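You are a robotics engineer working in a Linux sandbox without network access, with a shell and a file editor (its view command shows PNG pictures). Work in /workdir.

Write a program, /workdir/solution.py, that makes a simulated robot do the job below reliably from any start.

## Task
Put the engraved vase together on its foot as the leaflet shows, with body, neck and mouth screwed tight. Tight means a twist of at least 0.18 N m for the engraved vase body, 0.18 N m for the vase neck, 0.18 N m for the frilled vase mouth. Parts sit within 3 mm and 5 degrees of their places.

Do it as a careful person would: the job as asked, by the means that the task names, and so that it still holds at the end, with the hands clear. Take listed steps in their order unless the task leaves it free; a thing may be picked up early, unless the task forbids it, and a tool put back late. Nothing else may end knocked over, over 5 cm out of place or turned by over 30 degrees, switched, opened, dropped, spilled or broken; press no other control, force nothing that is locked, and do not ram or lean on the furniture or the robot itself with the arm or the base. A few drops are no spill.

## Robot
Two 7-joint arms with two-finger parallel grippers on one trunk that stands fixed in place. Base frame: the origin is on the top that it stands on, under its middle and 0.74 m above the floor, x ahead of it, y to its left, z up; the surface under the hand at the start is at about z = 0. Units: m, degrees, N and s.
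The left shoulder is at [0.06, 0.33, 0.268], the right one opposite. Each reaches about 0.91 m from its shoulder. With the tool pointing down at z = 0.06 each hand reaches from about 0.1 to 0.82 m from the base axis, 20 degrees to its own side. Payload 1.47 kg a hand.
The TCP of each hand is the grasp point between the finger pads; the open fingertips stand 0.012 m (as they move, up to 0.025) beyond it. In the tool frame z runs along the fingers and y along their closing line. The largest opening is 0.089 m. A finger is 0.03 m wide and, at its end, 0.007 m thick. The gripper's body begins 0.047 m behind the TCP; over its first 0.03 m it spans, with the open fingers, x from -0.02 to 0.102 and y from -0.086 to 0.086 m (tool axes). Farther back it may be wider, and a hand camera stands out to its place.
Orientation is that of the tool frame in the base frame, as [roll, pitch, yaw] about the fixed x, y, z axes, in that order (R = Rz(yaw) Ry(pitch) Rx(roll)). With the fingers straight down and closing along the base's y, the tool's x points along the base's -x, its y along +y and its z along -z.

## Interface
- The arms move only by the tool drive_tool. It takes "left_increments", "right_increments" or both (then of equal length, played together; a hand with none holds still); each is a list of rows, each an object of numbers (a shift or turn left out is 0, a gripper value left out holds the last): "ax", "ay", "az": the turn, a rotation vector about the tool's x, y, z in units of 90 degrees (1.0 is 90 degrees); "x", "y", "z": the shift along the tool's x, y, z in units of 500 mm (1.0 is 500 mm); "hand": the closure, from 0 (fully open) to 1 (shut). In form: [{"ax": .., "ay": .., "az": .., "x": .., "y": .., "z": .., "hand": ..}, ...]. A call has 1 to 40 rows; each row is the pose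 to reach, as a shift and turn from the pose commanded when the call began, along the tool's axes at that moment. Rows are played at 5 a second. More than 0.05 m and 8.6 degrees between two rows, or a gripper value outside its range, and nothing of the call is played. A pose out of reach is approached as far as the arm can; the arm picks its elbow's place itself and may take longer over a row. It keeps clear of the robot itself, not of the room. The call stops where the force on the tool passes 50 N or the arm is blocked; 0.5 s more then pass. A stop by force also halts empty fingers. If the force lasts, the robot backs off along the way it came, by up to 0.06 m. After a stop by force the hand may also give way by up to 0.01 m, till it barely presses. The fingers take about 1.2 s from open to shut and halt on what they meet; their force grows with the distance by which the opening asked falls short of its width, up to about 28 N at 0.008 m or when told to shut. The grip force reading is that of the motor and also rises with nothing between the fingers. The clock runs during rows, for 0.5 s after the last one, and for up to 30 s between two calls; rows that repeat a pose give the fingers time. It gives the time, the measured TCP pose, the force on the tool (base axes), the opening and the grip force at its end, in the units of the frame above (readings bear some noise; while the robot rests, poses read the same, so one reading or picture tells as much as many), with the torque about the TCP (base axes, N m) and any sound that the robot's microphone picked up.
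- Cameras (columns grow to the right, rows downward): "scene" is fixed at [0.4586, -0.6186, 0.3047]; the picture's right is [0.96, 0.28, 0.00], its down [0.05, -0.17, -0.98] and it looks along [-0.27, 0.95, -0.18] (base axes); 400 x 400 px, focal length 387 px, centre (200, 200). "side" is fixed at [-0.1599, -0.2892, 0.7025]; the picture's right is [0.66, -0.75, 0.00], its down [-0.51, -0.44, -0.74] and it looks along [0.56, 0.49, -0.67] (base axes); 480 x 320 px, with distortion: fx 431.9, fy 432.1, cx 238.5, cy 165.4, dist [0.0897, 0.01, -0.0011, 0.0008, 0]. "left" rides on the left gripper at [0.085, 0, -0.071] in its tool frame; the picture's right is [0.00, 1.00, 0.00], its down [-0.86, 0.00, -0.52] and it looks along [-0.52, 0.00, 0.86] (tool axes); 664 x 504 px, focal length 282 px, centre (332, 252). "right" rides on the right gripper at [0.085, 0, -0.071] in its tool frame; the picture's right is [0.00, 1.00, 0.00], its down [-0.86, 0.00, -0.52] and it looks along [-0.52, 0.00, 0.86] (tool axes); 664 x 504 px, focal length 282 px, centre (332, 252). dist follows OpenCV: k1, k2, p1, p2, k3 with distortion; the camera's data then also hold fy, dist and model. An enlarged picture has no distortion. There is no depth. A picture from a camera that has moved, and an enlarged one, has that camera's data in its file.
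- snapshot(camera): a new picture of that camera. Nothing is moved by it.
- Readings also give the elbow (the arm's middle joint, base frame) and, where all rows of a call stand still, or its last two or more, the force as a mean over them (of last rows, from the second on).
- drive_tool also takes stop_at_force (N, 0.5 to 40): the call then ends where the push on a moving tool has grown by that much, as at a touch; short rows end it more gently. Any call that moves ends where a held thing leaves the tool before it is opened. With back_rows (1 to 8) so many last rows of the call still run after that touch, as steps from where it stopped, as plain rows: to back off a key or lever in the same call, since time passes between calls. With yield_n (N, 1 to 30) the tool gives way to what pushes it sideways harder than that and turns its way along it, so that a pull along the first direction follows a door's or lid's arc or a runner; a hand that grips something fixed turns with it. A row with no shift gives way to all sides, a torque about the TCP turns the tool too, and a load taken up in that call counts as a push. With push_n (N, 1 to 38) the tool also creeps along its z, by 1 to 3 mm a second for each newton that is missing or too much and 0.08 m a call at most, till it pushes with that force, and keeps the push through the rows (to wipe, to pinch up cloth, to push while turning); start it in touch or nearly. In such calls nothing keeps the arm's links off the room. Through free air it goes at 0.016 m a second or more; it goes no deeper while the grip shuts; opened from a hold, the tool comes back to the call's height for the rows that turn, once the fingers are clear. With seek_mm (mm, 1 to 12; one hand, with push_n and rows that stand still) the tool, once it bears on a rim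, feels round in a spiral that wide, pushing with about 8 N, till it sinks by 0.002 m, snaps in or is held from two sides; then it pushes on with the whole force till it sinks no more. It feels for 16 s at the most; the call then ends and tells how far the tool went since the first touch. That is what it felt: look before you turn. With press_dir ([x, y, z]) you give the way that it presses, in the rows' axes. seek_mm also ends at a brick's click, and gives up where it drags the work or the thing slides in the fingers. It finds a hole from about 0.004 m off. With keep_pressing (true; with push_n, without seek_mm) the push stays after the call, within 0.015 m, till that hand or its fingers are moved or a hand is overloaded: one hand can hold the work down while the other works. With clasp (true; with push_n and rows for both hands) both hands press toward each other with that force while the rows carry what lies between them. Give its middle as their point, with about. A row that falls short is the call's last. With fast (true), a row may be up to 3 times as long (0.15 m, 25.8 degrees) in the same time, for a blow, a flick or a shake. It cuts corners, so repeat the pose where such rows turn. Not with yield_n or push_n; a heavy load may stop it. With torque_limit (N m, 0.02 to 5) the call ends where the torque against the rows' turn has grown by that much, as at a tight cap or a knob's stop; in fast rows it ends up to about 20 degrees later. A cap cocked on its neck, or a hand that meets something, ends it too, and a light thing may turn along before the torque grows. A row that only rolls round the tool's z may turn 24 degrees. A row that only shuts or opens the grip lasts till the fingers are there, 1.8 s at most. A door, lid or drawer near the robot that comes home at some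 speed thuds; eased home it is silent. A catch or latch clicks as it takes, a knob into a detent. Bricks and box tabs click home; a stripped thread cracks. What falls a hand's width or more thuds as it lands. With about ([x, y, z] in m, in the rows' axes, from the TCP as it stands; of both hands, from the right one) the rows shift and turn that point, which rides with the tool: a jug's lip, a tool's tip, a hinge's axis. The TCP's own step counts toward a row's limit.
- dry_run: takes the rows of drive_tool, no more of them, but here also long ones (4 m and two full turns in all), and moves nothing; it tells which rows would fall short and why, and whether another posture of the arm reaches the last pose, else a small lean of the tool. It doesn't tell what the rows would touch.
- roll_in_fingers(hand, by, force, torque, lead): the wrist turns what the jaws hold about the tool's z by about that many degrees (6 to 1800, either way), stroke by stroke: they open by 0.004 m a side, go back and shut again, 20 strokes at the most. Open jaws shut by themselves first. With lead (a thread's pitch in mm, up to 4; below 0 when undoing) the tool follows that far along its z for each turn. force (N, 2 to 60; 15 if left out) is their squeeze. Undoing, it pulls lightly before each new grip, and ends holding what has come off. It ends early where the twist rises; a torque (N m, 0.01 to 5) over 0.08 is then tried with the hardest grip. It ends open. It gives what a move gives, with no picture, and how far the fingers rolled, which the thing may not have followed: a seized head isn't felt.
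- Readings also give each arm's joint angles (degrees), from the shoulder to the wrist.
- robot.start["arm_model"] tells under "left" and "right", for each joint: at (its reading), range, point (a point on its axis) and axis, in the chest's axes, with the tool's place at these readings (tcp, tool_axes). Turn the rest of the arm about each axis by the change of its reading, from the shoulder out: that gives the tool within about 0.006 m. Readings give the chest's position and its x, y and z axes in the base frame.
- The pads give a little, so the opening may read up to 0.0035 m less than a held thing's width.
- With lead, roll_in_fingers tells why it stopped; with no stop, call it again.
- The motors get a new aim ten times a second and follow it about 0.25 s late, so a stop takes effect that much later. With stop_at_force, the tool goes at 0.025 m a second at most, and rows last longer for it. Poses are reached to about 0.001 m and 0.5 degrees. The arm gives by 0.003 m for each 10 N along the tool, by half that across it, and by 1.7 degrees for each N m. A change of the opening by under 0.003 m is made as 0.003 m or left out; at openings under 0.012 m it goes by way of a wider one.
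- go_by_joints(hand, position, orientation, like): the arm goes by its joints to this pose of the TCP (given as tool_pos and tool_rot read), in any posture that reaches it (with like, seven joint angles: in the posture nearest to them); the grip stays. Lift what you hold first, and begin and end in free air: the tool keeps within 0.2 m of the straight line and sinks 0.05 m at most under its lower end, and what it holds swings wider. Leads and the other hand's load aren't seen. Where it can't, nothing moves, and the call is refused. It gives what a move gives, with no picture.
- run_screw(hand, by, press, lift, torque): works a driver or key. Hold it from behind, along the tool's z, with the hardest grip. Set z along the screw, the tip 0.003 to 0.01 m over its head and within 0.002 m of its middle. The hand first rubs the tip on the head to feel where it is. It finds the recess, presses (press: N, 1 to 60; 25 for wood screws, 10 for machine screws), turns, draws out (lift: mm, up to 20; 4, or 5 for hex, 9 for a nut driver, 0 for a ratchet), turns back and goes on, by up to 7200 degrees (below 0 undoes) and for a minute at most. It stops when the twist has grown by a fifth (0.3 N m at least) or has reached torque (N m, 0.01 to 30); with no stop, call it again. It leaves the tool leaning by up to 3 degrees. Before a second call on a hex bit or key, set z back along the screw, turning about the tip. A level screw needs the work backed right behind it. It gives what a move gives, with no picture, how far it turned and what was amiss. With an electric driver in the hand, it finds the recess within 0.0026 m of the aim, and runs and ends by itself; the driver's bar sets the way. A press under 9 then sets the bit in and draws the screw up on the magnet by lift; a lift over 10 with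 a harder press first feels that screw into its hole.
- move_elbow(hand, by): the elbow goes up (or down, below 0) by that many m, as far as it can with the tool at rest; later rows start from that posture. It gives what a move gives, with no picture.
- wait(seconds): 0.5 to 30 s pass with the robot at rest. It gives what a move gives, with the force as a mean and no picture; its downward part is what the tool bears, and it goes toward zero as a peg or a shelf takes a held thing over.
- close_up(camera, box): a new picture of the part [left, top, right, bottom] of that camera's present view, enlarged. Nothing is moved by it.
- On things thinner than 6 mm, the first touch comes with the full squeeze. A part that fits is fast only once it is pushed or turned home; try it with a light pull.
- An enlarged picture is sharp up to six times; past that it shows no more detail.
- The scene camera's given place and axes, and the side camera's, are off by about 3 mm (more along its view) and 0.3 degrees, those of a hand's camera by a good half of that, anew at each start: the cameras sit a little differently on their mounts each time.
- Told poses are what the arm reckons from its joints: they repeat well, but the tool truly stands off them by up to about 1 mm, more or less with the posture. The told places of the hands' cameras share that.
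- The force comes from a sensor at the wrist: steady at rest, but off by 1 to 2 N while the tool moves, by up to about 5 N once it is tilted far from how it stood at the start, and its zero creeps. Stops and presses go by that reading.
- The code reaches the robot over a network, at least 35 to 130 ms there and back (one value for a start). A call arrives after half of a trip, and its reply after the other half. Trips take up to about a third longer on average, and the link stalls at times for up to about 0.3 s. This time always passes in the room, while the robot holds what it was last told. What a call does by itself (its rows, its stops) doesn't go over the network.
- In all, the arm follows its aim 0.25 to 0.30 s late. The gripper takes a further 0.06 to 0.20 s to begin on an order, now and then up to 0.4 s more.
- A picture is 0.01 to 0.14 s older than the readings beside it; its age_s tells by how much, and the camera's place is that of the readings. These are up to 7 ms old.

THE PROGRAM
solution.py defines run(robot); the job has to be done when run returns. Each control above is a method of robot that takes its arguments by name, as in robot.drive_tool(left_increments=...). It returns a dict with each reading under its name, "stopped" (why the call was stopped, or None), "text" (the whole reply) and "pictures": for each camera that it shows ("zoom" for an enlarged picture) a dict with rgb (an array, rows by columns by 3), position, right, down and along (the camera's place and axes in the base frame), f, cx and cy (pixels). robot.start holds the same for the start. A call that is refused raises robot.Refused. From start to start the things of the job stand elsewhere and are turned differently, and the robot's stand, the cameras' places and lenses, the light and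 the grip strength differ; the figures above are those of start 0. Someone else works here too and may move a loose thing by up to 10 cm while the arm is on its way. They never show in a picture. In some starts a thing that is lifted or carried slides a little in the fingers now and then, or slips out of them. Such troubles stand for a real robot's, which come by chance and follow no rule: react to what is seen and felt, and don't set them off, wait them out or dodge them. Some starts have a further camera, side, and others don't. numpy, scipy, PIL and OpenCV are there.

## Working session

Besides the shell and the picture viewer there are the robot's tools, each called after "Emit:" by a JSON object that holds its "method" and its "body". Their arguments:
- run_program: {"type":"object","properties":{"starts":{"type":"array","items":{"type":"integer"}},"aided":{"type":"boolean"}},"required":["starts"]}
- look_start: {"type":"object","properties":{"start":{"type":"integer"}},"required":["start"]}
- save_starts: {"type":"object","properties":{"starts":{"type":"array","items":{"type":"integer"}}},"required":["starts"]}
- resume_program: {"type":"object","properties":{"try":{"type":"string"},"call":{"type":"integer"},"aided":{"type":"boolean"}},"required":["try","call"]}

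Start 0 reads:
time: 0.0
left_tool_pos: [0.3344, 0.2029, 0.3463]
left_tool_rot: [-179.9, 0.2, 179.9]
left_force: [0.0, 0.1, 0.2]
left_wrist_torque: [-0.02, 0.0, 0.0]
left_grip_width: 0.0888
left_gripper_force: 0.2
left_joint angles: [62.9, -39.5, -25.5, 127.6, -16.0, 88.8, -137.2]
left_elbow: [0.012, 0.4739, 0.5241]
right_tool_pos: [0.3854, -0.0711, 0.2984]
right_tool_rot: [-179.9, 0.0, 179.9]
right_force: [-0.1, 0.0, -0.1]
right_wrist_torque: [0.0, -0.01, 0.0]
right_grip_width: 0.0888
right_gripper_force: 0.1
right_joint angles: [37.0, -12.2, 1.4, 118.3, 0.3, 74.0, -141.7]
right_elbow: [0.051, -0.335, 0.566]
chest position: [0.0, 0.0002, 0.2681]
chest axes: [[1.0, 0.0, 0.0], [0.0, 1.0, 0.0], [0.0, 0.0, 1.0]]
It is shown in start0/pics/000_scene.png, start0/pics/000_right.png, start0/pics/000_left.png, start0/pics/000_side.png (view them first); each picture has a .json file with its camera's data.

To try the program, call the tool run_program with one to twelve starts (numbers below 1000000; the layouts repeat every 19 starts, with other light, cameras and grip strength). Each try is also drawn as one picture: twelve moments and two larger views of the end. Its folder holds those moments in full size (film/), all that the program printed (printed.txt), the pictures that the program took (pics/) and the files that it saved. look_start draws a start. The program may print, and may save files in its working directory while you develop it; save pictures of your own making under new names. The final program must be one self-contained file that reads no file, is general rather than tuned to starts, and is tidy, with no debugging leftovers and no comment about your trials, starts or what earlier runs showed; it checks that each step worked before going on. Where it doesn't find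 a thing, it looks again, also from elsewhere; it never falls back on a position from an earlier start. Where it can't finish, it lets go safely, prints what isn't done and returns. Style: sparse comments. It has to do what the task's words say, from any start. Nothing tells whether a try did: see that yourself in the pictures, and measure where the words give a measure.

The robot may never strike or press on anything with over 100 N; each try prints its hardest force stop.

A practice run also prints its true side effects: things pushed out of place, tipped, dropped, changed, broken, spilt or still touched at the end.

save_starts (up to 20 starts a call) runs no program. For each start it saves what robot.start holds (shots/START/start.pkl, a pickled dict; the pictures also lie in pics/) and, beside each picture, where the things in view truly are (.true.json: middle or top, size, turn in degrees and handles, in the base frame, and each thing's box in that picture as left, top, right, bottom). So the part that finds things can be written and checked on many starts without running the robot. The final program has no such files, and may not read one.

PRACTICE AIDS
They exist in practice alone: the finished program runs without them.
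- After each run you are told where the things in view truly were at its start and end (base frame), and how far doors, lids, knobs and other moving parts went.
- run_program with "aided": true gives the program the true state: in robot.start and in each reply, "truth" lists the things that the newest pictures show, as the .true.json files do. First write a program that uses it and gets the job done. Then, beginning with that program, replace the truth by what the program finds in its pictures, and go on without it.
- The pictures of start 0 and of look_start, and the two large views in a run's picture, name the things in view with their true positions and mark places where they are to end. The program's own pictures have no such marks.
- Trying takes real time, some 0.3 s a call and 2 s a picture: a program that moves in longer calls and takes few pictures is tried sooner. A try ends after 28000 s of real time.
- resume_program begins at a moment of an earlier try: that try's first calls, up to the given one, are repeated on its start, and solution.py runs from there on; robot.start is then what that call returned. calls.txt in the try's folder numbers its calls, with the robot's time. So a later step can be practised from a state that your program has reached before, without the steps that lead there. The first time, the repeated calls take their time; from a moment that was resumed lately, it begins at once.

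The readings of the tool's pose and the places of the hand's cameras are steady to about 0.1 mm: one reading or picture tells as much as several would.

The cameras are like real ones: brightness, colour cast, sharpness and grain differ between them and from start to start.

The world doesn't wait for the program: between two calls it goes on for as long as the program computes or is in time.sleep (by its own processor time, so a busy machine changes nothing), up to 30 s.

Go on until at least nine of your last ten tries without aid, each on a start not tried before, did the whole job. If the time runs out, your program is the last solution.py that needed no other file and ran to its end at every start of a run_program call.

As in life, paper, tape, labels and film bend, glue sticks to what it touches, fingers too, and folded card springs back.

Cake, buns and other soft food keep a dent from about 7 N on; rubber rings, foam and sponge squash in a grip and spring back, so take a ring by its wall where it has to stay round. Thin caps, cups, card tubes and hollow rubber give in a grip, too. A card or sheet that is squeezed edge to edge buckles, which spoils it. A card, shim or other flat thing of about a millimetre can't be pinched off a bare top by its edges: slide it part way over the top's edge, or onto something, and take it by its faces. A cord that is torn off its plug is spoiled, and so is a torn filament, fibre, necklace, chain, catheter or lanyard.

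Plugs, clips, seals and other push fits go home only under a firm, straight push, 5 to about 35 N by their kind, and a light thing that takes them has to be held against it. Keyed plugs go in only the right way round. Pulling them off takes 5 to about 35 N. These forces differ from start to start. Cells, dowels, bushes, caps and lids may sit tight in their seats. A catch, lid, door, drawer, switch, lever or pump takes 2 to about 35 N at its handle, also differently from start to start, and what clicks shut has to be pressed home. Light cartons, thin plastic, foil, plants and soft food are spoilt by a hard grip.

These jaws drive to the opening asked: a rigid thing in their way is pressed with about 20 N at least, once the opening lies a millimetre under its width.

```bash
cd /workdir; ls -laR . | head -50; cat start0/pics/*.json; nproc; free -g; python3 -V
```

```text
.:
total 16
drwxr-xr-x  4 agent agent 4096 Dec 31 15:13 .
drwxr-xr-x 22 root  root  4096 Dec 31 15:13 ..
drwxr-xr-x  2 agent agent 4096 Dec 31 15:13 pics
drwxr-xr-x  3 agent agent 4096 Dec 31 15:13 start0

./pics:
total 8
drwxr-xr-x 2 agent agent 4096 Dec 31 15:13 .
drwxr-xr-x 4 agent agent 4096 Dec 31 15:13 ..

./start0:
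total 12
drwxr-xr-x 3 agent agent 4096 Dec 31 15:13 .
drwxr-xr-x 4 agent agent 4096 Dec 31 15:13 ..
drwxr-xr-x 2 agent agent 4096 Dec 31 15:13 pics

./start0/pics:
total 1312
drwxr-xr-x 2 agent agent   4096 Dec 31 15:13 .
drwxr-xr-x 3 agent agent   4096 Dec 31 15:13 ..
-rw-r--r-- 1 agent agent    196 Jan  1  1970 000_left.json
-rw-r--r-- 1 agent agent 421322 Jan  1  1970 000_left.png
-rw-r--r-- 1 agent agent    197 Jan  1  1970 000_right.json
-rw-r--r-- 1 agent agent 458358 Jan  1  1970 000_right.png
-rw-r--r-- 1 agent agent    198 Jan  1  1970 000_scene.json
-rw-r--r-- 1 agent agent 222604 Jan  1  1970 000_scene.png
-rw-r--r-- 1 agent agent    275 Jan  1  1970 000_side.json
-rw-r--r-- 1 agent agent 209194 Jan  1  1970 000_side.png
{"position": [0.2497, 0.2034, 0.417], "right": [0.0023, 1.0, -0.0024], "down": [0.8542, -0.0008, 0.5198], "along": [0.5198, -0.0032, -0.8542], "f": 281.7, "cx": 332.0, "cy": 252.0, "age_s": 0.056}{"position": [0.3002, -0.0719, 0.3692], "right": [0.0012, 1.0, -0.0017], "down": [0.8558, -0.0002, 0.5173], "along": [0.5173, -0.002, -0.8558], "f": 281.7, "cx": 332.0, "cy": 252.0, "age_s": 0.025}{"position": [0.4586, -0.6186, 0.3047], "right": [0.9609, 0.2768, 0.0], "down": [0.0496, -0.1721, -0.9838], "along": [-0.2724, 0.9454, -0.1791], "f": 387.2, "cx": 200.0, "cy": 200.0, "age_s": 0.078}{"position": [-0.1599, -0.2892, 0.7025], "right": [0.6583, -0.7527, 0.0], "down": [-0.5077, -0.444, -0.7383], "along": [0.5557, 0.4861, -0.6745], "f": 431.9, "cx": 238.5, "cy": 165.4, "fy": 432.1, "dist": [0.0897, 0.01, -0.0011, 0.0008, 0], "model": "radial", "age_s": 0.093}2
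               total        used        free      shared  buff/cache   available
Mem:               3           0           3           0           0           3
Swap:              0           0           0
Python 3.13.15
```

View /workdir/start0/pics/000_scene.png

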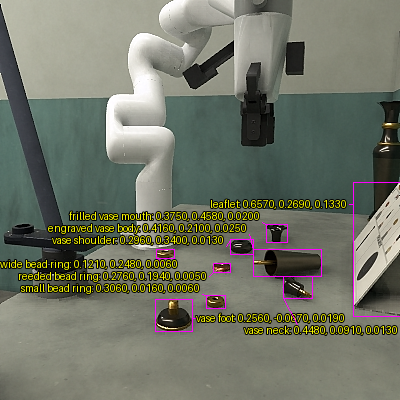

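View /workdir/start0/pics/000_right.png

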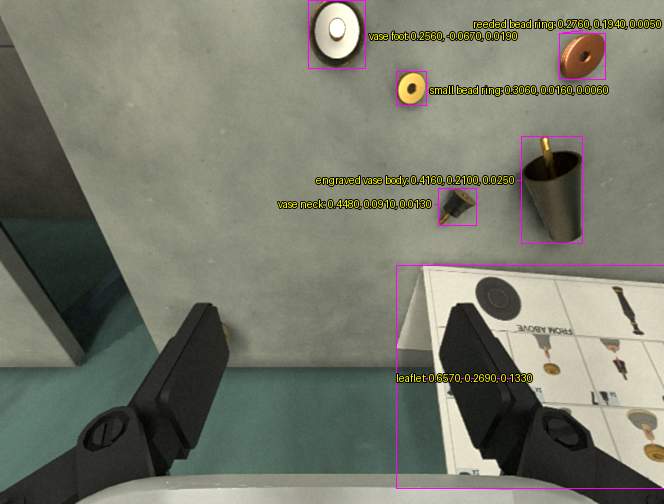

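View /workdir/start0/pics/000_left.png

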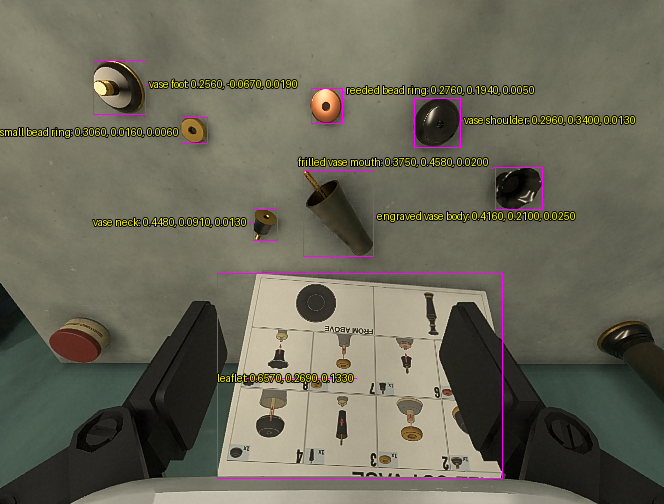

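View /workdir/start0/pics/000_side.png

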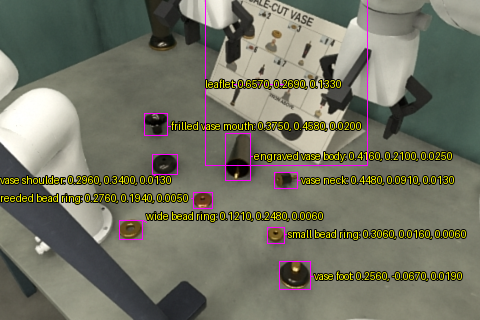

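Emit:
{"method": "save_starts", "body": {"starts": [0,1,2,3,4,5,6,7,8,9,10,11,12,13,14,15,16,17,18]}}

```text
shots/0: start.pkl, pics/000_scene.true.json, pics/000_right.true.json, pics/000_left.true.json, pics/000_side.true.json
shots/1: start.pkl, pics/000_scene.true.json, pics/000_right.true.json, pics/000_left.true.json, pics/000_side.true.json
shots/2: start.pkl, pics/000_scene.true.json, pics/000_right.true.json, pics/000_left.true.json, pics/000_side.true.json
shots/3: start.pkl, pics/000_scene.true.json, pics/000_right.true.json, pics/000_left.true.json, pics/000_side.true.json
shots/4: start.pkl, pics/000_scene.true.json, pics/000_right.true.json, pics/000_left.true.json, pics/000_side.true.json
shots/5: start.pkl, pics/000_scene.true.json, pics/000_right.true.json, pics/000_left.true.json, pics/000_side.true.json
shots/6: start.pkl, pics/000_scene.true.json, pics/000_right.true.json, pics/000_left.true.json, pics/000_side.true.json
shots/7: start.pkl, pics/000_scene.true.json, pics/000_right.true.json, pics/000_left.true.json, pics/000_side.true.json
shots/8: start.pkl, pics/000_scene.true.json, pics/000_right.true.json, pics/000_left.true.json, pics/000_side.true.json
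shots/9: start.pkl, pics/000_scene.true.json, pics/000_right.true.json, pics/000_left.true.json, pics/000_side.true.json
shots/10: start.pkl, pics/000_scene.true.json, pics/000_right.true.json, pics/000_left.true.json, pics/000_side.true.json
shots/11: start.pkl, pics/000_scene.true.json, pics/000_right.true.json, pics/000_left.true.json, pics/000_side.true.json
shots/12: start.pkl, pics/000_scene.true.json, pics/000_right.true.json, pics/000_left.true.json, pics/000_side.true.json
shots/13: start.pkl, pics/000_scene.true.json, pics/000_right.true.json, pics/000_left.true.json, pics/000_side.true.json
shots/14: start.pkl, pics/000_scene.true.json, pics/000_right.true.json, pics/000_left.true.json, pics/000_side.true.json
shots/15: start.pkl, pics/000_scene.true.json, pics/000_right.true.json, pics/000_left.true.json, pics/000_side.true.json
shots/16: start.pkl, pics/000_scene.true.json, pics/000_right.true.json, pics/000_left.true.json, pics/000_side.true.json
shots/17: start.pkl, pics/000_scene.true.json, pics/000_right.true.json, pics/000_left.true.json, pics/000_side.true.json
shots/18: start.pkl, pics/000_scene.true.json, pics/000_right.true.json, pics/000_left.true.json, pics/000_side.true.json
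```

```bash
cd /workdir; ls shots/0 shots/0/pics; cat shots/0/pics/000_left.true.json; echo; python3 -c "
import pickle
d=pickle.load(open('shots/0/start.pkl','rb'))
for k,v in d.items():
    if k=='pictures':
        for c,p in v.items(): print(c,{a:(b if a!='rgb' else b.shape) for a,b in p.items()})
    else: print(k,repr(v))
"; pip list 2>/dev/null
```

```text
shots/0:
pics
start.pkl

shots/0/pics:
000_left.json
000_left.png
000_left.true.json
000_right.json
000_right.png
000_right.true.json
000_scene.json
000_scene.png
000_scene.true.json
000_side.json
000_side.png
000_side.true.json
{"time_s": 0.0, "things": [{"name": "vase foot", "centre": [0.256, -0.067, 0.019], "size": [0.058, 0.058, 0.038], "yaw": 98.0, "tilt": 0, "foot_top_z": [0.0, 0.038], "box": [93, 60, 145, 114]}, {"name": "wide bead ring", "centre": [0.121, 0.248, 0.006], "size": [0.046, 0.046, 0.011], "yaw": 90.0, "tilt": 0, "foot_top_z": [0.0, 0.011]}, {"name": "vase shoulder", "centre": [0.296, 0.34, 0.013], "size": [0.058, 0.058, 0.025], "yaw": 130.0, "tilt": 0, "foot_top_z": [0.0, 0.025], "box": [414, 98, 460, 147]}, {"name": "reeded bead ring", "centre": [0.276, 0.194, 0.005], "size": [0.04, 0.04, 0.009], "yaw": 73.0, "tilt": 0, "foot_top_z": [0.0, 0.009], "box": [311, 88, 342, 123]}, {"name": "small bead ring", "centre": [0.306, 0.016, 0.006], "size": [0.033, 0.033, 0.011], "yaw": 123.0, "tilt": 0, "foot_top_z": [0.0, 0.011], "box": [181, 117, 207, 143]}, {"name": "engraved vase body", "centre": [0.416, 0.21, 0.025], "size": [0.058, 0.058, 0.156], "yaw": 34.0, "tilt": 85, "foot_top_z": [-0.011, 0.061], "box": [303, 170, 373, 256]}, {"name": "vase neck", "centre": [0.448, 0.091, 0.013], "size": [0.035, 0.035, 0.049], "yaw": -27.0, "tilt": 100, "foot_top_z": [-0.008, 0.034], "box": [253, 209, 277, 240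]}, {"name": "frilled vase mouth", "centre": [0.375, 0.458, 0.02], "size": [0.058, 0.058, 0.04], "yaw": 12.0, "tilt": 0, "foot_top_z": [0.0, 0.04], "box": [495, 167, 542, 209]}, {"name": "leaflet", "centre": [0.657, 0.269, 0.133], "size": [0.42, 0.193, 0.265], "yaw": -95.0, "tilt": 0, "foot_top_z": [0.0, 0.265], "box": [217, 273, 502, 478]}]}
stopped None
text 'time: 0.0\nleft_tool_pos: [0.3344, 0.2029, 0.3463]\nleft_tool_rot: [-179.9, 0.2, 179.9]\nleft_force: [0.0, 0.1, 0.2]\nleft_wrist_torque: [-0.02, 0.0, 0.0]\nleft_grip_width: 0.0888\nleft_gripper_force: 0.2\nleft_joint angles: [62.9, -39.5, -25.5, 127.6, -16.0, 88.8, -137.2]\nleft_elbow: [0.012, 0.4739, 0.5241]\nright_tool_pos: [0.3854, -0.0711, 0.2984]\nright_tool_rot: [-179.9, 0.0, 179.9]\nright_force: [-0.1, 0.0, -0.1]\nright_wrist_torque: [0.0, -0.01, 0.0]\nright_grip_width: 0.0888\nright_gripper_force: 0.1\nright_joint angles: [37.0, -12.2, 1.4, 118.3, 0.3, 74.0, -141.7]\nright_elbow: [0.051, -0.335, 0.566]\nchest position: [0.0, 0.0002, 0.2681]\nchest axes: [[1.0, 0.0, 0.0], [0.0, 1.0, 0.0], [0.0, 0.0, 1.0]]'
time 0.0
left_tool_pos [0.3344, 0.2029, 0.3463]
left_tool_rot [-179.9, 0.2, 179.9]
left_force [0.0, 0.1, 0.2]
left_wrist_torque [-0.02, 0.0, 0.0]
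left_grip_width 0.0888
left_gripper_force 0.2
left_joint angles [62.9, -39.5, -25.5, 127.6, -16.0, 88.8, -137.2]
left_elbow [0.012, 0.4739, 0.5241]
right_tool_pos [0.3854, -0.0711, 0.2984]
right_tool_rot [-179.9, 0.0, 179.9]
right_force [-0.1, 0.0, -0.1]
right_wrist_torque [0.0, -0.01, 0.0]
right_grip_width 0.0888
right_gripper_force 0.1
right_joint angles [37.0, -12.2, 1.4, 118.3, 0.3, 74.0, -141.7]
right_elbow [0.051, -0.335, 0.566]
chest position [0.0, 0.0002, 0.2681]
chest axes [[1.0, 0.0, 0.0], [0.0, 1.0, 0.0], [0.0, 0.0, 1.0]]
scene {'position': array([ 0.4586, -0.6186,  0.3047]), 'right': array([0.9609, 0.2768, 0.    ]), 'down': array([ 0.0496, -0.1721, -0.9838]), 'along': array([-0.2724,  0.9454, -0.1791]), 'f': 387.2, 'cx': 200.0, 'cy': 200.0, 'age_s': 0.078, 'rgb': (400, 400, 3)}
right {'position': array([ 0.3002, -0.0719,  0.3692]), 'right': array([ 0.0012,  1.    , -0.0017]), 'down': array([ 8.558e-01, -2.000e-04,  5.173e-01]), 'along': array([ 0.5173, -0.002 , -0.8558]), 'f': 281.7, 'cx': 332.0, 'cy': 252.0, 'age_s': 0.025, 'rgb': (504, 664, 3)}
left {'position': array([0.2497, 0.2034, 0.417 ]), 'right': array([ 0.0023,  1.    , -0.0024]), 'down': array([ 8.542e-01, -8.000e-04,  5.198e-01]), 'along': array([ 0.5198, -0.0032, -0.8542]), 'f': 281.7, 'cx': 332.0, 'cy': 252.0, 'age_s': 0.056, 'rgb': (504, 664, 3)}
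side {'position': array([-0.1599, -0.2892,  0.7025]), 'right': array([ 0.6583, -0.7527,  0.    ]), 'down': array([-0.5077, -0.444 , -0.7383]), 'along': array([ 0.5557,  0.4861, -0.6745]), 'f': 431.9, 'cx': 238.5, 'cy': 165.4, 'fy': 432.1, 'dist': array([ 0.0897,  0.01  , -0.0011,  0.0008,  0.    ]), 'model': 'radial', 'age_s': 0.093, 'rgb': (320, 480, 3)}
arm_model {'left': {'at': [62.86, -39.49, -25.52, 127.63, -15.95, 88.85, -137.21], 'range': [[-175.0, 175.0], [-116.0, 118.0], [-175.0, 175.0], [-3.0, 181.0], [-175.0, 175.0], [-95.0, 178.0], [-175.0, 175.0]], 'point': [[0.06, 0.33, 0.0], [0.06, 0.33, 0.0], [-0.025, 0.4958, 0.2262], [0.0118, 0.4736, 0.2563], [0.278, 0.2551, 0.3251], [0.278, 0.2551, 0.3251], [0.334, 0.2032, 0.2283]], 'axis': [[0.0, 0.0, -1.0], [0.8899, 0.4562, 0.0], [0.2901, -0.5659, -0.7718], [0.6514, 0.7076, -0.2739], [-0.7324, 0.6807, 0.0168], [0.6808, 0.7325, 0.0009], [-0.0031, 0.0017, 1.0]], 'slides': [False, False, False, False, False, False, False], 'tcp': [0.3344, 0.203, 0.0785], 'tool_axes': [[-1.0, 0.002, -0.0031], [0.002, 1.0, -0.0017], [0.0031, -0.0017, -1.0]]}, 'right': {'at': [36.96, -12.2, 1.42, 118.26, 0.26, 73.96, -141.67], 'range': [[-175.0, 175.0], [-116.0, 118.0], [-175.0, 175.0], [-3.0, 181.0], [-175.0, 175.0], [-95.0, 178.0], [-175.0, 175.0]], 'point': [[0.06, -0.33, 0.0], [0.06, -0.33, 0.0], [0.0105, -0.3672, 0.2864], [0.0507, -0.3353, 0.2975], [0.3257, -0.1179, 0.2772], [0.3257, -0.1179, 0.2772], [0.3854, -0.0709, 0.1802]], 'axis': [[0.0, 0.0, 1.0], [-0.6012, 0.7991, 0.0], [-0.1688, -0.127, 0.9774], [-0.6204, 0.7842, -0.0052], [0.7545, 0.5951, -0.2767], [-0.6195, 0.785, -0.0009], [0.0003, -0.001, -1.0]], 'slides': [False, False, False, False, False, False, False], 'tcp': [0.3855, -0.0711, 0.0304], 'tool_axes': [[-1.0, 0.0009, -0.0003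], [0.0009, 1.0, -0.001], [0.0003, -0.001, -1.0]]}}
```

```bash
cd /workdir; python3 -m pip list 2>/dev/null; python3 -c "import cv2,scipy,numpy,PIL;print(cv2.__version__,scipy.__version__,numpy.__version__,PIL.__version__)"; which gcc g++ cc; cat > tr.py <<'E'
import json,glob,pickle
for s in range(19):
    T={}
    for f in glob.glob(f'shots/{s}/pics/*.true.json'):
        for t in json.load(open(f))['things']: T[t['name']]=t
    d=pickle.load(open(f'shots/{s}/start.pkl','rb'))
    print('==',s,d['left_tool_pos'],d['right_tool_pos'],d['chest position'],list(d['pictures']), d['pictures']['scene']['position'])
    for n in sorted(T):
        t=T[n]; print('  %-22s'%n,t['centre'],t['size'],t['yaw'],t['tilt'],{k:v for k,v in t.items() if k not in('name','centre','size','yaw','tilt','box','foot_top_z')})
E
python3 tr.py
```

```text
4.12.0 1.16.1 2.3.5 12.3.0
== 0 [0.3344, 0.2029, 0.3463] [0.3854, -0.0711, 0.2984] [0.0, 0.0002, 0.2681] ['scene', 'right', 'left', 'side'] [ 0.4586 -0.6186  0.3047]
  engraved vase body     [0.416, 0.21, 0.025] [0.058, 0.058, 0.156] 34.0 85 {}
  frilled vase mouth     [0.375, 0.458, 0.02] [0.058, 0.058, 0.04] 12.0 0 {}
  leaflet                [0.657, 0.269, 0.133] [0.42, 0.193, 0.265] -95.0 0 {}
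  reeded bead ring       [0.276, 0.194, 0.005] [0.04, 0.04, 0.009] 73.0 0 {}
  small bead ring        [0.306, 0.016, 0.006] [0.033, 0.033, 0.011] 123.0 0 {}
  vase foot              [0.256, -0.067, 0.019] [0.058, 0.058, 0.038] 98.0 0 {}
  vase neck              [0.448, 0.091, 0.013] [0.035, 0.035, 0.049] -27.0 100 {}
  vase shoulder          [0.296, 0.34, 0.013] [0.058, 0.058, 0.025] 130.0 0 {}
  wide bead ring         [0.121, 0.248, 0.006] [0.046, 0.046, 0.011] 90.0 0 {}
== 1 [0.4613, 0.1804, 0.2431] [0.3456, -0.1836, 0.342] [0.0001, -0.0001, 0.2679] ['scene', 'right', 'left', 'side'] [0.3307 0.8627 0.3357]
  engraved vase body     [0.233, 0.097, 0.025] [0.058, 0.058, 0.156] 88.0 85 {}
  frilled vase mouth     [0.475, 0.205, 0.02] [0.058, 0.058, 0.04] -3.0 0 {}
  leaflet                [0.668, 0.04, 0.133] [0.42, 0.193, 0.265] -94.0 0 {}
  reeded bead ring       [0.378, 0.271, 0.005] [0.04, 0.04, 0.009] -56.0 0 {}
  small bead ring        [0.346, -0.161, 0.006] [0.033, 0.033, 0.011] 25.0 0 {}
  vase foot              [0.387, 0.12, 0.019] [0.058, 0.058, 0.038] 14.0 0 {}
  vase neck              [0.201, -0.187, 0.013] [0.035, 0.035, 0.049] 106.0 100 {}
  vase shoulder          [0.478, -0.108, 0.013] [0.058, 0.058, 0.025] -35.0 0 {}
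  wide bead ring         [0.37, -0.066, 0.006] [0.046, 0.046, 0.011] -151.0 0 {}
== 2 [0.3693, 0.1312, 0.3186] [0.4525, -0.3034, 0.249] [-0.0001, -0.0, 0.268] ['scene', 'right', 'left', 'side'] [0.6118 0.7441 0.455 ]
  engraved vase body     [0.341, 0.142, 0.025] [0.058, 0.058, 0.156] -58.0 85 {}
  frilled vase mouth     [0.391, 0.305, 0.02] [0.058, 0.058, 0.04] 85.0 0 {}
  leaflet                [0.637, 0.104, 0.133] [0.42, 0.193, 0.265] -89.0 0 {}
  reeded bead ring       [0.219, 0.099, 0.005] [0.04, 0.04, 0.009] 10.0 0 {}
  rouge can              [0.695, -0.4, 0.021] [0.087, 0.087, 0.042] -110.0 0 {}
  small bead ring        [0.121, -0.072, 0.006] [0.033, 0.033, 0.011] 22.0 0 {}
  vase foot              [0.248, -0.04, 0.019] [0.058, 0.058, 0.038] 177.0 0 {}
  vase neck              [0.454, -0.12, 0.013] [0.035, 0.035, 0.049] -88.0 100 {}
  vase shoulder          [0.462, 0.041, 0.013] [0.058, 0.058, 0.025] -66.0 0 {}
  wide bead ring         [0.451, 0.203, 0.006] [0.046, 0.046, 0.011] -161.0 0 {}
== 3 [0.4326, 0.4135, 0.2472] [0.4626, 0.019, 0.3413] [0.0, -0.0001, 0.2679] ['scene', 'right', 'left', 'side'] [-0.0989  0.9634  0.3493]
  engraved vase body     [0.219, 0.461, 0.025] [0.058, 0.058, 0.156] 51.0 85 {}
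  frilled vase mouth     [0.403, 0.423, 0.02] [0.058, 0.058, 0.04] -175.0 0 {}
  leaflet                [0.604, 0.274, 0.133] [0.42, 0.193, 0.265] -88.0 0 {}
  polished show vase     [0.655, 0.76, 0.201] [0.098, 0.098, 0.401] -90.0 0 {}
  reeded bead ring       [0.404, 0.279, 0.005] [0.04, 0.04, 0.009] -127.0 0 {}
  small bead ring        [0.232, 0.111, 0.006] [0.033, 0.033, 0.011] 19.0 0 {}
  vase foot              [0.409, 0.109, 0.019] [0.058, 0.058, 0.038] -137.0 0 {}
  vase neck              [0.36, -0.015, 0.013] [0.035, 0.035, 0.049] -9.0 100 {}
  vase shoulder          [0.248, 0.319, 0.013] [0.058, 0.058, 0.025] -127.0 0 {}
  wide bead ring         [0.315, 0.236, 0.006] [0.046, 0.046, 0.011] -95.0 0 {}
== 4 [0.3526, 0.1709, 0.3301] [0.372, -0.1237, 0.3321] [-0.0, -0.0, 0.2679] ['scene', 'right', 'left', 'side'] [0.0783 0.9619 0.4935]
  engraved vase body     [0.342, 0.312, 0.025] [0.058, 0.058, 0.156] 151.0 85 {}
  frilled vase mouth     [0.291, 0.458, 0.02] [0.058, 0.058, 0.04] -44.0 0 {}
  leaflet                [0.667, 0.238, 0.133] [0.42, 0.193, 0.265] -94.0 0 {}
  reeded bead ring       [0.293, -0.063, 0.005] [0.04, 0.04, 0.009] -68.0 0 {}
  small bead ring        [0.257, -0.2, 0.006] [0.033, 0.033, 0.011] -127.0 0 {}
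  vase foot              [0.406, 0.163, 0.019] [0.058, 0.058, 0.038] 0.0 0 {}
  vase neck              [0.139, 0.058, 0.013] [0.035, 0.035, 0.049] -154.0 100 {}
  vase shoulder          [0.461, -0.074, 0.013] [0.058, 0.058, 0.025] -170.0 0 {}
  wide bead ring         [0.322, 0.102, 0.006] [0.046, 0.046, 0.011] 58.0 0 {}
== 5 [0.3485, 0.1786, 0.339] [0.3709, -0.1252, 0.3332] [-0.0, 0.0001, 0.2679] ['scene', 'right', 'left', 'side'] [0.0267 0.9147 0.4311]
  engraved vase body     [0.307, 0.31, 0.025] [0.058, 0.058, 0.156] -173.0 85 {}
  frilled vase mouth     [0.44, 0.44, 0.02] [0.058, 0.058, 0.04] 149.0 0 {}
  leaflet                [0.639, 0.053, 0.133] [0.42, 0.193, 0.265] -90.0 0 {}
  reeded bead ring       [0.338, 0.15, 0.005] [0.04, 0.04, 0.009] -29.0 0 {}
  small bead ring        [0.389, 0.224, 0.006] [0.033, 0.033, 0.011] 73.0 0 {}
  vase foot              [0.225, 0.126, 0.019] [0.058, 0.058, 0.038] 45.0 0 {}
  vase neck              [0.308, -0.167, 0.013] [0.035, 0.035, 0.049] -33.0 100 {}
  vase shoulder          [0.466, -0.069, 0.013] [0.058, 0.058, 0.025] 63.0 0 {}
  wide bead ring         [0.312, -0.007, 0.006] [0.046, 0.046, 0.011] -159.0 0 {}
== 6 [0.4847, 0.3672, 0.2409] [0.3833, -0.0794, 0.3262] [-0.0001, 0.0002, 0.268] ['scene', 'right', 'left', 'side'] [ 0.204  -0.6913  0.4965]
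  engraved vase body     [0.136, 0.15, 0.025] [0.058, 0.058, 0.156] 110.0 85 {}
  frilled vase mouth     [0.18, 0.261, 0.02] [0.058, 0.058, 0.04] 118.0 0 {}
  leaflet                [0.656, 0.065, 0.133] [0.42, 0.193, 0.265] -92.0 0 {}
  polished show vase     [0.705, 0.61, 0.201] [0.098, 0.098, 0.401] -90.0 0 {}
  reeded bead ring       [0.395, 0.03, 0.005] [0.04, 0.04, 0.009] 69.0 0 {}
  small bead ring        [0.212, -0.164, 0.006] [0.033, 0.033, 0.011] -45.0 0 {}
  vase foot              [0.338, 0.171, 0.019] [0.058, 0.058, 0.038] -10.0 0 {}
  vase neck              [0.509, 0.152, 0.013] [0.035, 0.035, 0.049] -4.0 100 {}
  vase shoulder          [0.217, 0.047, 0.013] [0.058, 0.058, 0.025] 103.0 0 {}
  wide bead ring         [0.325, -0.079, 0.006] [0.046, 0.046, 0.011] -51.0 0 {}
== 7 [0.4523, 0.4904, 0.315] [0.4605, 0.0458, 0.2692] [-0.0002, -0.0001, 0.2679] ['scene', 'right', 'left', 'side'] [0.     1.0069 0.4292]
  engraved vase body     [0.13, 0.478, 0.025] [0.058, 0.058, 0.156] -29.0 85 {}
  frilled vase mouth     [0.443, 0.322, 0.02] [0.058, 0.058, 0.04] -104.0 0 {}
  leaflet                [0.632, 0.257, 0.133] [0.42, 0.193, 0.265] -88.0 0 {}
  polished show vase     [0.705, 0.76, 0.201] [0.098, 0.098, 0.401] -90.0 0 {}
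  reeded bead ring       [0.424, 0.413, 0.005] [0.04, 0.04, 0.009] -61.0 0 {}
  small bead ring        [0.367, 0.181, 0.006] [0.033, 0.033, 0.011] -104.0 0 {}
  vase foot              [0.302, 0.338, 0.019] [0.058, 0.058, 0.038] 20.0 0 {}
  vase neck              [0.26, -0.054, 0.013] [0.035, 0.035, 0.049] 47.0 100 {}
  vase shoulder          [0.373, 0.013, 0.013] [0.058, 0.058, 0.025] -116.0 0 {}
  wide bead ring         [0.212, 0.031, 0.006] [0.046, 0.046, 0.011] -175.0 0 {}
== 8 [0.4452, 0.1287, 0.2864] [0.4949, -0.3581, 0.2422] [-0.0002, -0.0001, 0.2681] ['scene', 'right', 'left', 'side'] [ 0.2449 -0.7981  0.5483]
  engraved vase body     [0.271, 0.404, 0.025] [0.058, 0.058, 0.156] -157.0 85 {}
  frilled vase mouth     [0.287, 0.191, 0.02] [0.058, 0.058, 0.04] 46.0 0 {}
  leaflet                [0.608, 0.092, 0.133] [0.42, 0.193, 0.265] -95.0 0 {}
  reeded bead ring       [0.253, 0.086, 0.005] [0.04, 0.04, 0.009] -127.0 0 {}
  rouge can              [0.645, -0.45, 0.021] [0.087, 0.087, 0.042] -110.0 0 {}
  small bead ring        [0.354, 0.054, 0.006] [0.033, 0.033, 0.011] 86.0 0 {}
  vase foot              [0.441, -0.083, 0.019] [0.058, 0.058, 0.038] -173.0 0 {}
  vase neck              [0.248, -0.086, 0.013] [0.035, 0.035, 0.049] -92.0 100 {}
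  vase shoulder          [0.408, -0.192, 0.013] [0.058, 0.058, 0.025] 45.0 0 {}
  wide bead ring         [0.361, -0.06, 0.006] [0.046, 0.046, 0.011] -84.0 0 {}
== 9 [0.4349, 0.3344, 0.2568] [0.5315, -0.0292, 0.2497] [0.0, -0.0002, 0.2679] ['scene', 'right', 'left', 'side'] [-0.2597 -0.4525  0.3066]
  engraved vase body     [0.347, 0.165, 0.025] [0.058, 0.058, 0.156] -158.0 85 {}
  frilled vase mouth     [0.213, 0.153, 0.02] [0.058, 0.058, 0.04] -7.0 0 {}
  leaflet                [0.649, 0.269, 0.133] [0.42, 0.193, 0.265] -96.0 0 {}
  reeded bead ring       [0.351, 0.346, 0.005] [0.04, 0.04, 0.009] 49.0 0 {}
  rouge can              [0.695, -0.35, 0.021] [0.087, 0.087, 0.042] -110.0 0 {}
  small bead ring        [0.238, 0.002, 0.006] [0.033, 0.033, 0.011] -8.0 0 {}
  vase foot              [0.408, 0.265, 0.019] [0.058, 0.058, 0.038] -104.0 0 {}
  vase neck              [0.431, 0.059, 0.013] [0.035, 0.035, 0.049] -100.0 100 {}
  vase shoulder          [0.403, -0.003, 0.013] [0.058, 0.058, 0.025] 123.0 0 {}
  wide bead ring         [0.321, 0.243, 0.006] [0.046, 0.046, 0.011] -149.0 0 {}
== 10 [0.3742, 0.5139, 0.35] [0.458, 0.0666, 0.2735] [0.0, -0.0002, 0.2681] ['scene', 'right', 'left', 'side'] [-0.0325  1.0592  0.4978]
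  engraved vase body     [0.455, 0.513, 0.025] [0.058, 0.058, 0.156] -158.0 85 {}
  frilled vase mouth     [0.264, 0.365, 0.02] [0.058, 0.058, 0.04] -62.0 0 {}
  leaflet                [0.614, 0.164, 0.133] [0.42, 0.193, 0.265] -92.0 0 {}
  polished show vase     [0.655, 0.76, 0.201] [0.098, 0.098, 0.401] -90.0 0 {}
  reeded bead ring       [0.297, 0.27, 0.005] [0.04, 0.04, 0.009] 64.0 0 {}
  small bead ring        [0.249, 0.189, 0.006] [0.033, 0.033, 0.011] -104.0 0 {}
  vase foot              [0.168, 0.235, 0.019] [0.058, 0.058, 0.038] -56.0 0 {}
  vase neck              [0.339, 0.19, 0.013] [0.035, 0.035, 0.049] -19.0 100 {}
  vase shoulder          [0.389, 0.09, 0.013] [0.058, 0.058, 0.025] -92.0 0 {}
  wide bead ring         [0.442, 0.175, 0.006] [0.046, 0.046, 0.011] 15.0 0 {}
== 11 [0.4596, 0.269, 0.2443] [0.386, -0.0655, 0.3051] [-0.0, 0.0002, 0.2681] ['scene', 'right', 'left', 'side'] [0.5472 0.904  0.5009]
  engraved vase body     [0.281, 0.443, 0.025] [0.058, 0.058, 0.156] 2.0 85 {}
  frilled vase mouth     [0.416, 0.193, 0.02] [0.058, 0.058, 0.04] -167.0 0 {}
  leaflet                [0.576, 0.241, 0.133] [0.42, 0.193, 0.265] -93.0 0 {}
  reeded bead ring       [0.071, 0.187, 0.005] [0.04, 0.04, 0.009] 2.0 0 {}
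  small bead ring        [0.401, -0.026, 0.006] [0.033, 0.033, 0.011] 127.0 0 {}
  vase foot              [0.237, 0.137, 0.019] [0.058, 0.058, 0.038] 81.0 0 {}
  vase neck              [0.388, 0.059, 0.013] [0.035, 0.035, 0.049] -174.0 100 {}
  vase shoulder          [0.246, -0.045, 0.013] [0.058, 0.058, 0.025] -100.0 0 {}
  wide bead ring         [0.421, -0.151, 0.006] [0.046, 0.046, 0.011] -121.0 0 {}
== 12 [0.3633, 0.147, 0.3294] [0.4143, -0.206, 0.3126] [-0.0002, -0.0, 0.268] ['scene', 'right', 'left', 'side'] [ 0.0613 -1.1126  0.3951]
  engraved vase body     [0.393, 0.384, 0.025] [0.058, 0.058, 0.156] 29.0 85 {}
  frilled vase mouth     [0.436, 0.096, 0.02] [0.058, 0.058, 0.04] -20.0 0 {}
  leaflet                [0.619, -0.063, 0.133] [0.42, 0.193, 0.265] -88.0 0 {}
  reeded bead ring       [0.371, 0.196, 0.005] [0.04, 0.04, 0.009] 60.0 0 {}
  small bead ring        [0.337, 0.005, 0.006] [0.033, 0.033, 0.011] 101.0 0 {}
  vase foot              [0.2, 0.045, 0.019] [0.058, 0.058, 0.038] 77.0 0 {}
  vase neck              [0.246, -0.059, 0.013] [0.035, 0.035, 0.049] 59.0 100 {}
  vase shoulder          [0.322, -0.176, 0.013] [0.058, 0.058, 0.025] 93.0 0 {}
  wide bead ring         [0.298, 0.096, 0.006] [0.046, 0.046, 0.011] 100.0 0 {}
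== 13 [0.4512, 0.1027, 0.2737] [0.4078, -0.2185, 0.291] [0.0, -0.0001, 0.2682] ['scene', 'right', 'left', 'side'] [ 0.4152 -0.7301  0.401 ]
  engraved vase body     [0.287, 0.244, 0.025] [0.058, 0.058, 0.156] 165.0 85 {}
  frilled vase mouth     [0.364, 0.405, 0.02] [0.058, 0.058, 0.04] 87.0 0 {}
  leaflet                [0.614, 0.231, 0.133] [0.42, 0.193, 0.265] -93.0 0 {}
  reeded bead ring       [0.207, 0.101, 0.005] [0.04, 0.04, 0.009] -81.0 0 {}
  rouge can              [0.645, -0.4, 0.021] [0.087, 0.087, 0.042] -110.0 0 {}
  small bead ring        [0.335, -0.091, 0.006] [0.033, 0.033, 0.011] -66.0 0 {}
  vase foot              [0.138, -0.119, 0.019] [0.058, 0.058, 0.038] -26.0 0 {}
  vase neck              [0.305, -0.024, 0.013] [0.035, 0.035, 0.049] -124.0 100 {}
  vase shoulder          [0.432, 0.169, 0.013] [0.058, 0.058, 0.025] -15.0 0 {}
  wide bead ring         [0.42, -0.036, 0.006] [0.046, 0.046, 0.011] -123.0 0 {}
== 14 [0.4474, 0.119, 0.254] [0.3891, -0.2504, 0.2912] [-0.0, -0.0001, 0.2679] ['scene', 'right', 'left', 'side'] [ 0.5399 -0.7331  0.5047]
  engraved vase body     [0.366, 0.389, 0.025] [0.058, 0.058, 0.156] -2.0 85 {}
  frilled vase mouth     [0.381, -0.06, 0.02] [0.058, 0.058, 0.04] 70.0 0 {}
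  leaflet                [0.592, -0.038, 0.133] [0.42, 0.193, 0.265] -96.0 0 {}
  reeded bead ring       [0.417, 0.181, 0.005] [0.04, 0.04, 0.009] -140.0 0 {}
  small bead ring        [0.368, -0.317, 0.006] [0.033, 0.033, 0.011] 14.0 0 {}
  vase foot              [0.419, 0.276, 0.019] [0.058, 0.058, 0.038] 94.0 0 {}
  vase neck              [0.428, -0.192, 0.013] [0.035, 0.035, 0.049] -145.0 100 {}
  vase shoulder          [0.21, -0.181, 0.013] [0.058, 0.058, 0.025] 179.0 0 {}
  wide bead ring         [0.287, -0.128, 0.006] [0.046, 0.046, 0.011] -101.0 0 {}
== 15 [0.4165, 0.4979, 0.2454] [0.3838, 0.0764, 0.3327] [0.0, -0.0001, 0.2679] ['scene', 'right', 'left', 'side'] [ 0.1491 -0.5199  0.498 ]
  engraved vase body     [0.369, 0.484, 0.025] [0.058, 0.058, 0.156] -37.0 85 {}
  frilled vase mouth     [0.086, 0.463, 0.02] [0.058, 0.058, 0.04] -95.0 0 {}
  leaflet                [0.619, 0.172, 0.133] [0.42, 0.193, 0.265] -89.0 0 {}
  polished show vase     [0.655, 0.81, 0.201] [0.098, 0.098, 0.401] -90.0 0 {}
  reeded bead ring       [0.362, 0.35, 0.005] [0.04, 0.04, 0.009] 42.0 0 {}
  small bead ring        [0.31, 0.013, 0.006] [0.033, 0.033, 0.011] 6.0 0 {}
  vase foot              [0.307, 0.198, 0.019] [0.058, 0.058, 0.038] 65.0 0 {}
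  vase neck              [0.2, 0.064, 0.013] [0.035, 0.035, 0.049] -59.0 100 {}
  vase shoulder          [0.217, 0.269, 0.013] [0.058, 0.058, 0.025] -5.0 0 {}
  wide bead ring         [0.096, 0.096, 0.006] [0.046, 0.046, 0.011] 180.0 0 {}
== 16 [0.3725, 0.5097, 0.3228] [0.384, 0.0759, 0.3348] [0.0001, -0.0002, 0.268] ['scene', 'right', 'left', 'side'] [0.1106 1.075  0.4004]
  engraved vase body     [0.395, 0.158, 0.025] [0.058, 0.058, 0.156] -88.0 85 {}
  frilled vase mouth     [0.169, 0.264, 0.02] [0.058, 0.058, 0.04] 142.0 0 {}
  leaflet                [0.661, 0.314, 0.133] [0.42, 0.193, 0.265] -91.0 0 {}
  polished show vase     [0.705, 0.76, 0.201] [0.098, 0.098, 0.401] -90.0 0 {}
  reeded bead ring       [0.482, 0.461, 0.005] [0.04, 0.04, 0.009] 137.0 0 {}
  small bead ring        [0.203, 0.136, 0.006] [0.033, 0.033, 0.011] -94.0 0 {}
  vase foot              [0.337, 0.336, 0.019] [0.058, 0.058, 0.038] 121.0 0 {}
  vase neck              [0.272, 0.227, 0.013] [0.035, 0.035, 0.049] -65.0 100 {}
  vase shoulder          [0.495, 0.088, 0.013] [0.058, 0.058, 0.025] -178.0 0 {}
  wide bead ring         [0.505, 0.296, 0.006] [0.046, 0.046, 0.011] -146.0 0 {}
== 17 [0.4235, 0.1873, 0.308] [0.4291, -0.1743, 0.2644] [0.0001, -0.0, 0.268] ['scene', 'right', 'left', 'side'] [0.0233 0.7733 0.3805]
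  engraved vase body     [0.226, 0.239, 0.025] [0.058, 0.058, 0.156] 163.0 85 {}
  frilled vase mouth     [0.297, 0.071, 0.02] [0.058, 0.058, 0.04] -8.0 0 {}
  leaflet                [0.662, -0.066, 0.133] [0.42, 0.193, 0.265] -93.0 0 {}
  reeded bead ring       [0.195, 0.099, 0.005] [0.04, 0.04, 0.009] 114.0 0 {}
  small bead ring        [0.509, -0.02, 0.006] [0.033, 0.033, 0.011] -138.0 0 {}
  vase foot              [0.404, 0.187, 0.019] [0.058, 0.058, 0.038] 3.0 0 {}
  vase neck              [0.278, -0.308, 0.013] [0.035, 0.035, 0.049] 62.0 100 {}
  vase shoulder          [0.216, -0.042, 0.013] [0.058, 0.058, 0.025] -139.0 0 {}
  wide bead ring         [0.38, 0.033, 0.006] [0.046, 0.046, 0.011] -54.0 0 {}
== 18 [0.39, 0.2485, 0.3227] [0.4272, -0.1775, 0.3081] [0.0001, -0.0001, 0.268] ['scene', 'right', 'left', 'side'] [0.0622 0.9384 0.3333]
  engraved vase body     [0.275, 0.309, 0.025] [0.058, 0.058, 0.156] -148.0 85 {}
  frilled vase mouth     [0.46, 0.328, 0.02] [0.058, 0.058, 0.04] 59.0 0 {}
  leaflet                [0.622, 0.081, 0.133] [0.42, 0.193, 0.265] -87.0 0 {}
  reeded bead ring       [0.159, 0.436, 0.005] [0.04, 0.04, 0.009] -162.0 0 {}
  rouge can              [0.695, -0.4, 0.021] [0.087, 0.087, 0.042] -110.0 0 {}
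  small bead ring        [0.448, 0.034, 0.006] [0.033, 0.033, 0.011] 46.0 0 {}
  vase foot              [0.437, 0.178, 0.019] [0.058, 0.058, 0.038] 152.0 0 {}
  vase neck              [0.391, -0.111, 0.013] [0.035, 0.035, 0.049] 139.0 100 {}
  vase shoulder          [0.247, -0.064, 0.013] [0.058, 0.058, 0.025] -2.0 0 {}
  wide bead ring         [0.195, 0.117, 0.006] [0.046, 0.046, 0.011] 9.0 0 {}which: no gcc in (/usr/local/sbin:/usr/local/bin:/usr/sbin:/usr/bin:/sbin:/bin)
which: no g++ in (/usr/local/sbin:/usr/local/bin:/usr/sbin:/usr/bin:/sbin:/bin)
which: no cc in (/usr/local/sbin:/usr/local/bin:/usr/sbin:/usr/bin:/sbin:/bin)
```

```bash
cd /workdir; mkdir -p v; cat > mont.py <<'E'
import pickle,cv2,numpy as np
def sheet(ss,name):
    rows=[]
    for s in ss:
        d=pickle.load(open(f'shots/{s}/start.pkl','rb'))['pictures']
        ims=[]
        for c in ('left','right','scene'):
            im=d[c]['rgb']; im=cv2.resize(im,(int(im.shape[1]*504/im.shape[0]),504)); ims.append(im)
        r=np.hstack(ims).copy(); cv2.putText(r,str(s),(5,30),0,1,(255,0,0),2); rows.append(r)
    cv2.imwrite(name,np.vstack(rows)[:,:,::-1])
sheet([1,2,3],'v/a.png'); sheet([4,5,6],'v/b.png'); sheet([7,8,9],'v/c.png')
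E
python3 mont.py
```

```text
(no output)
```

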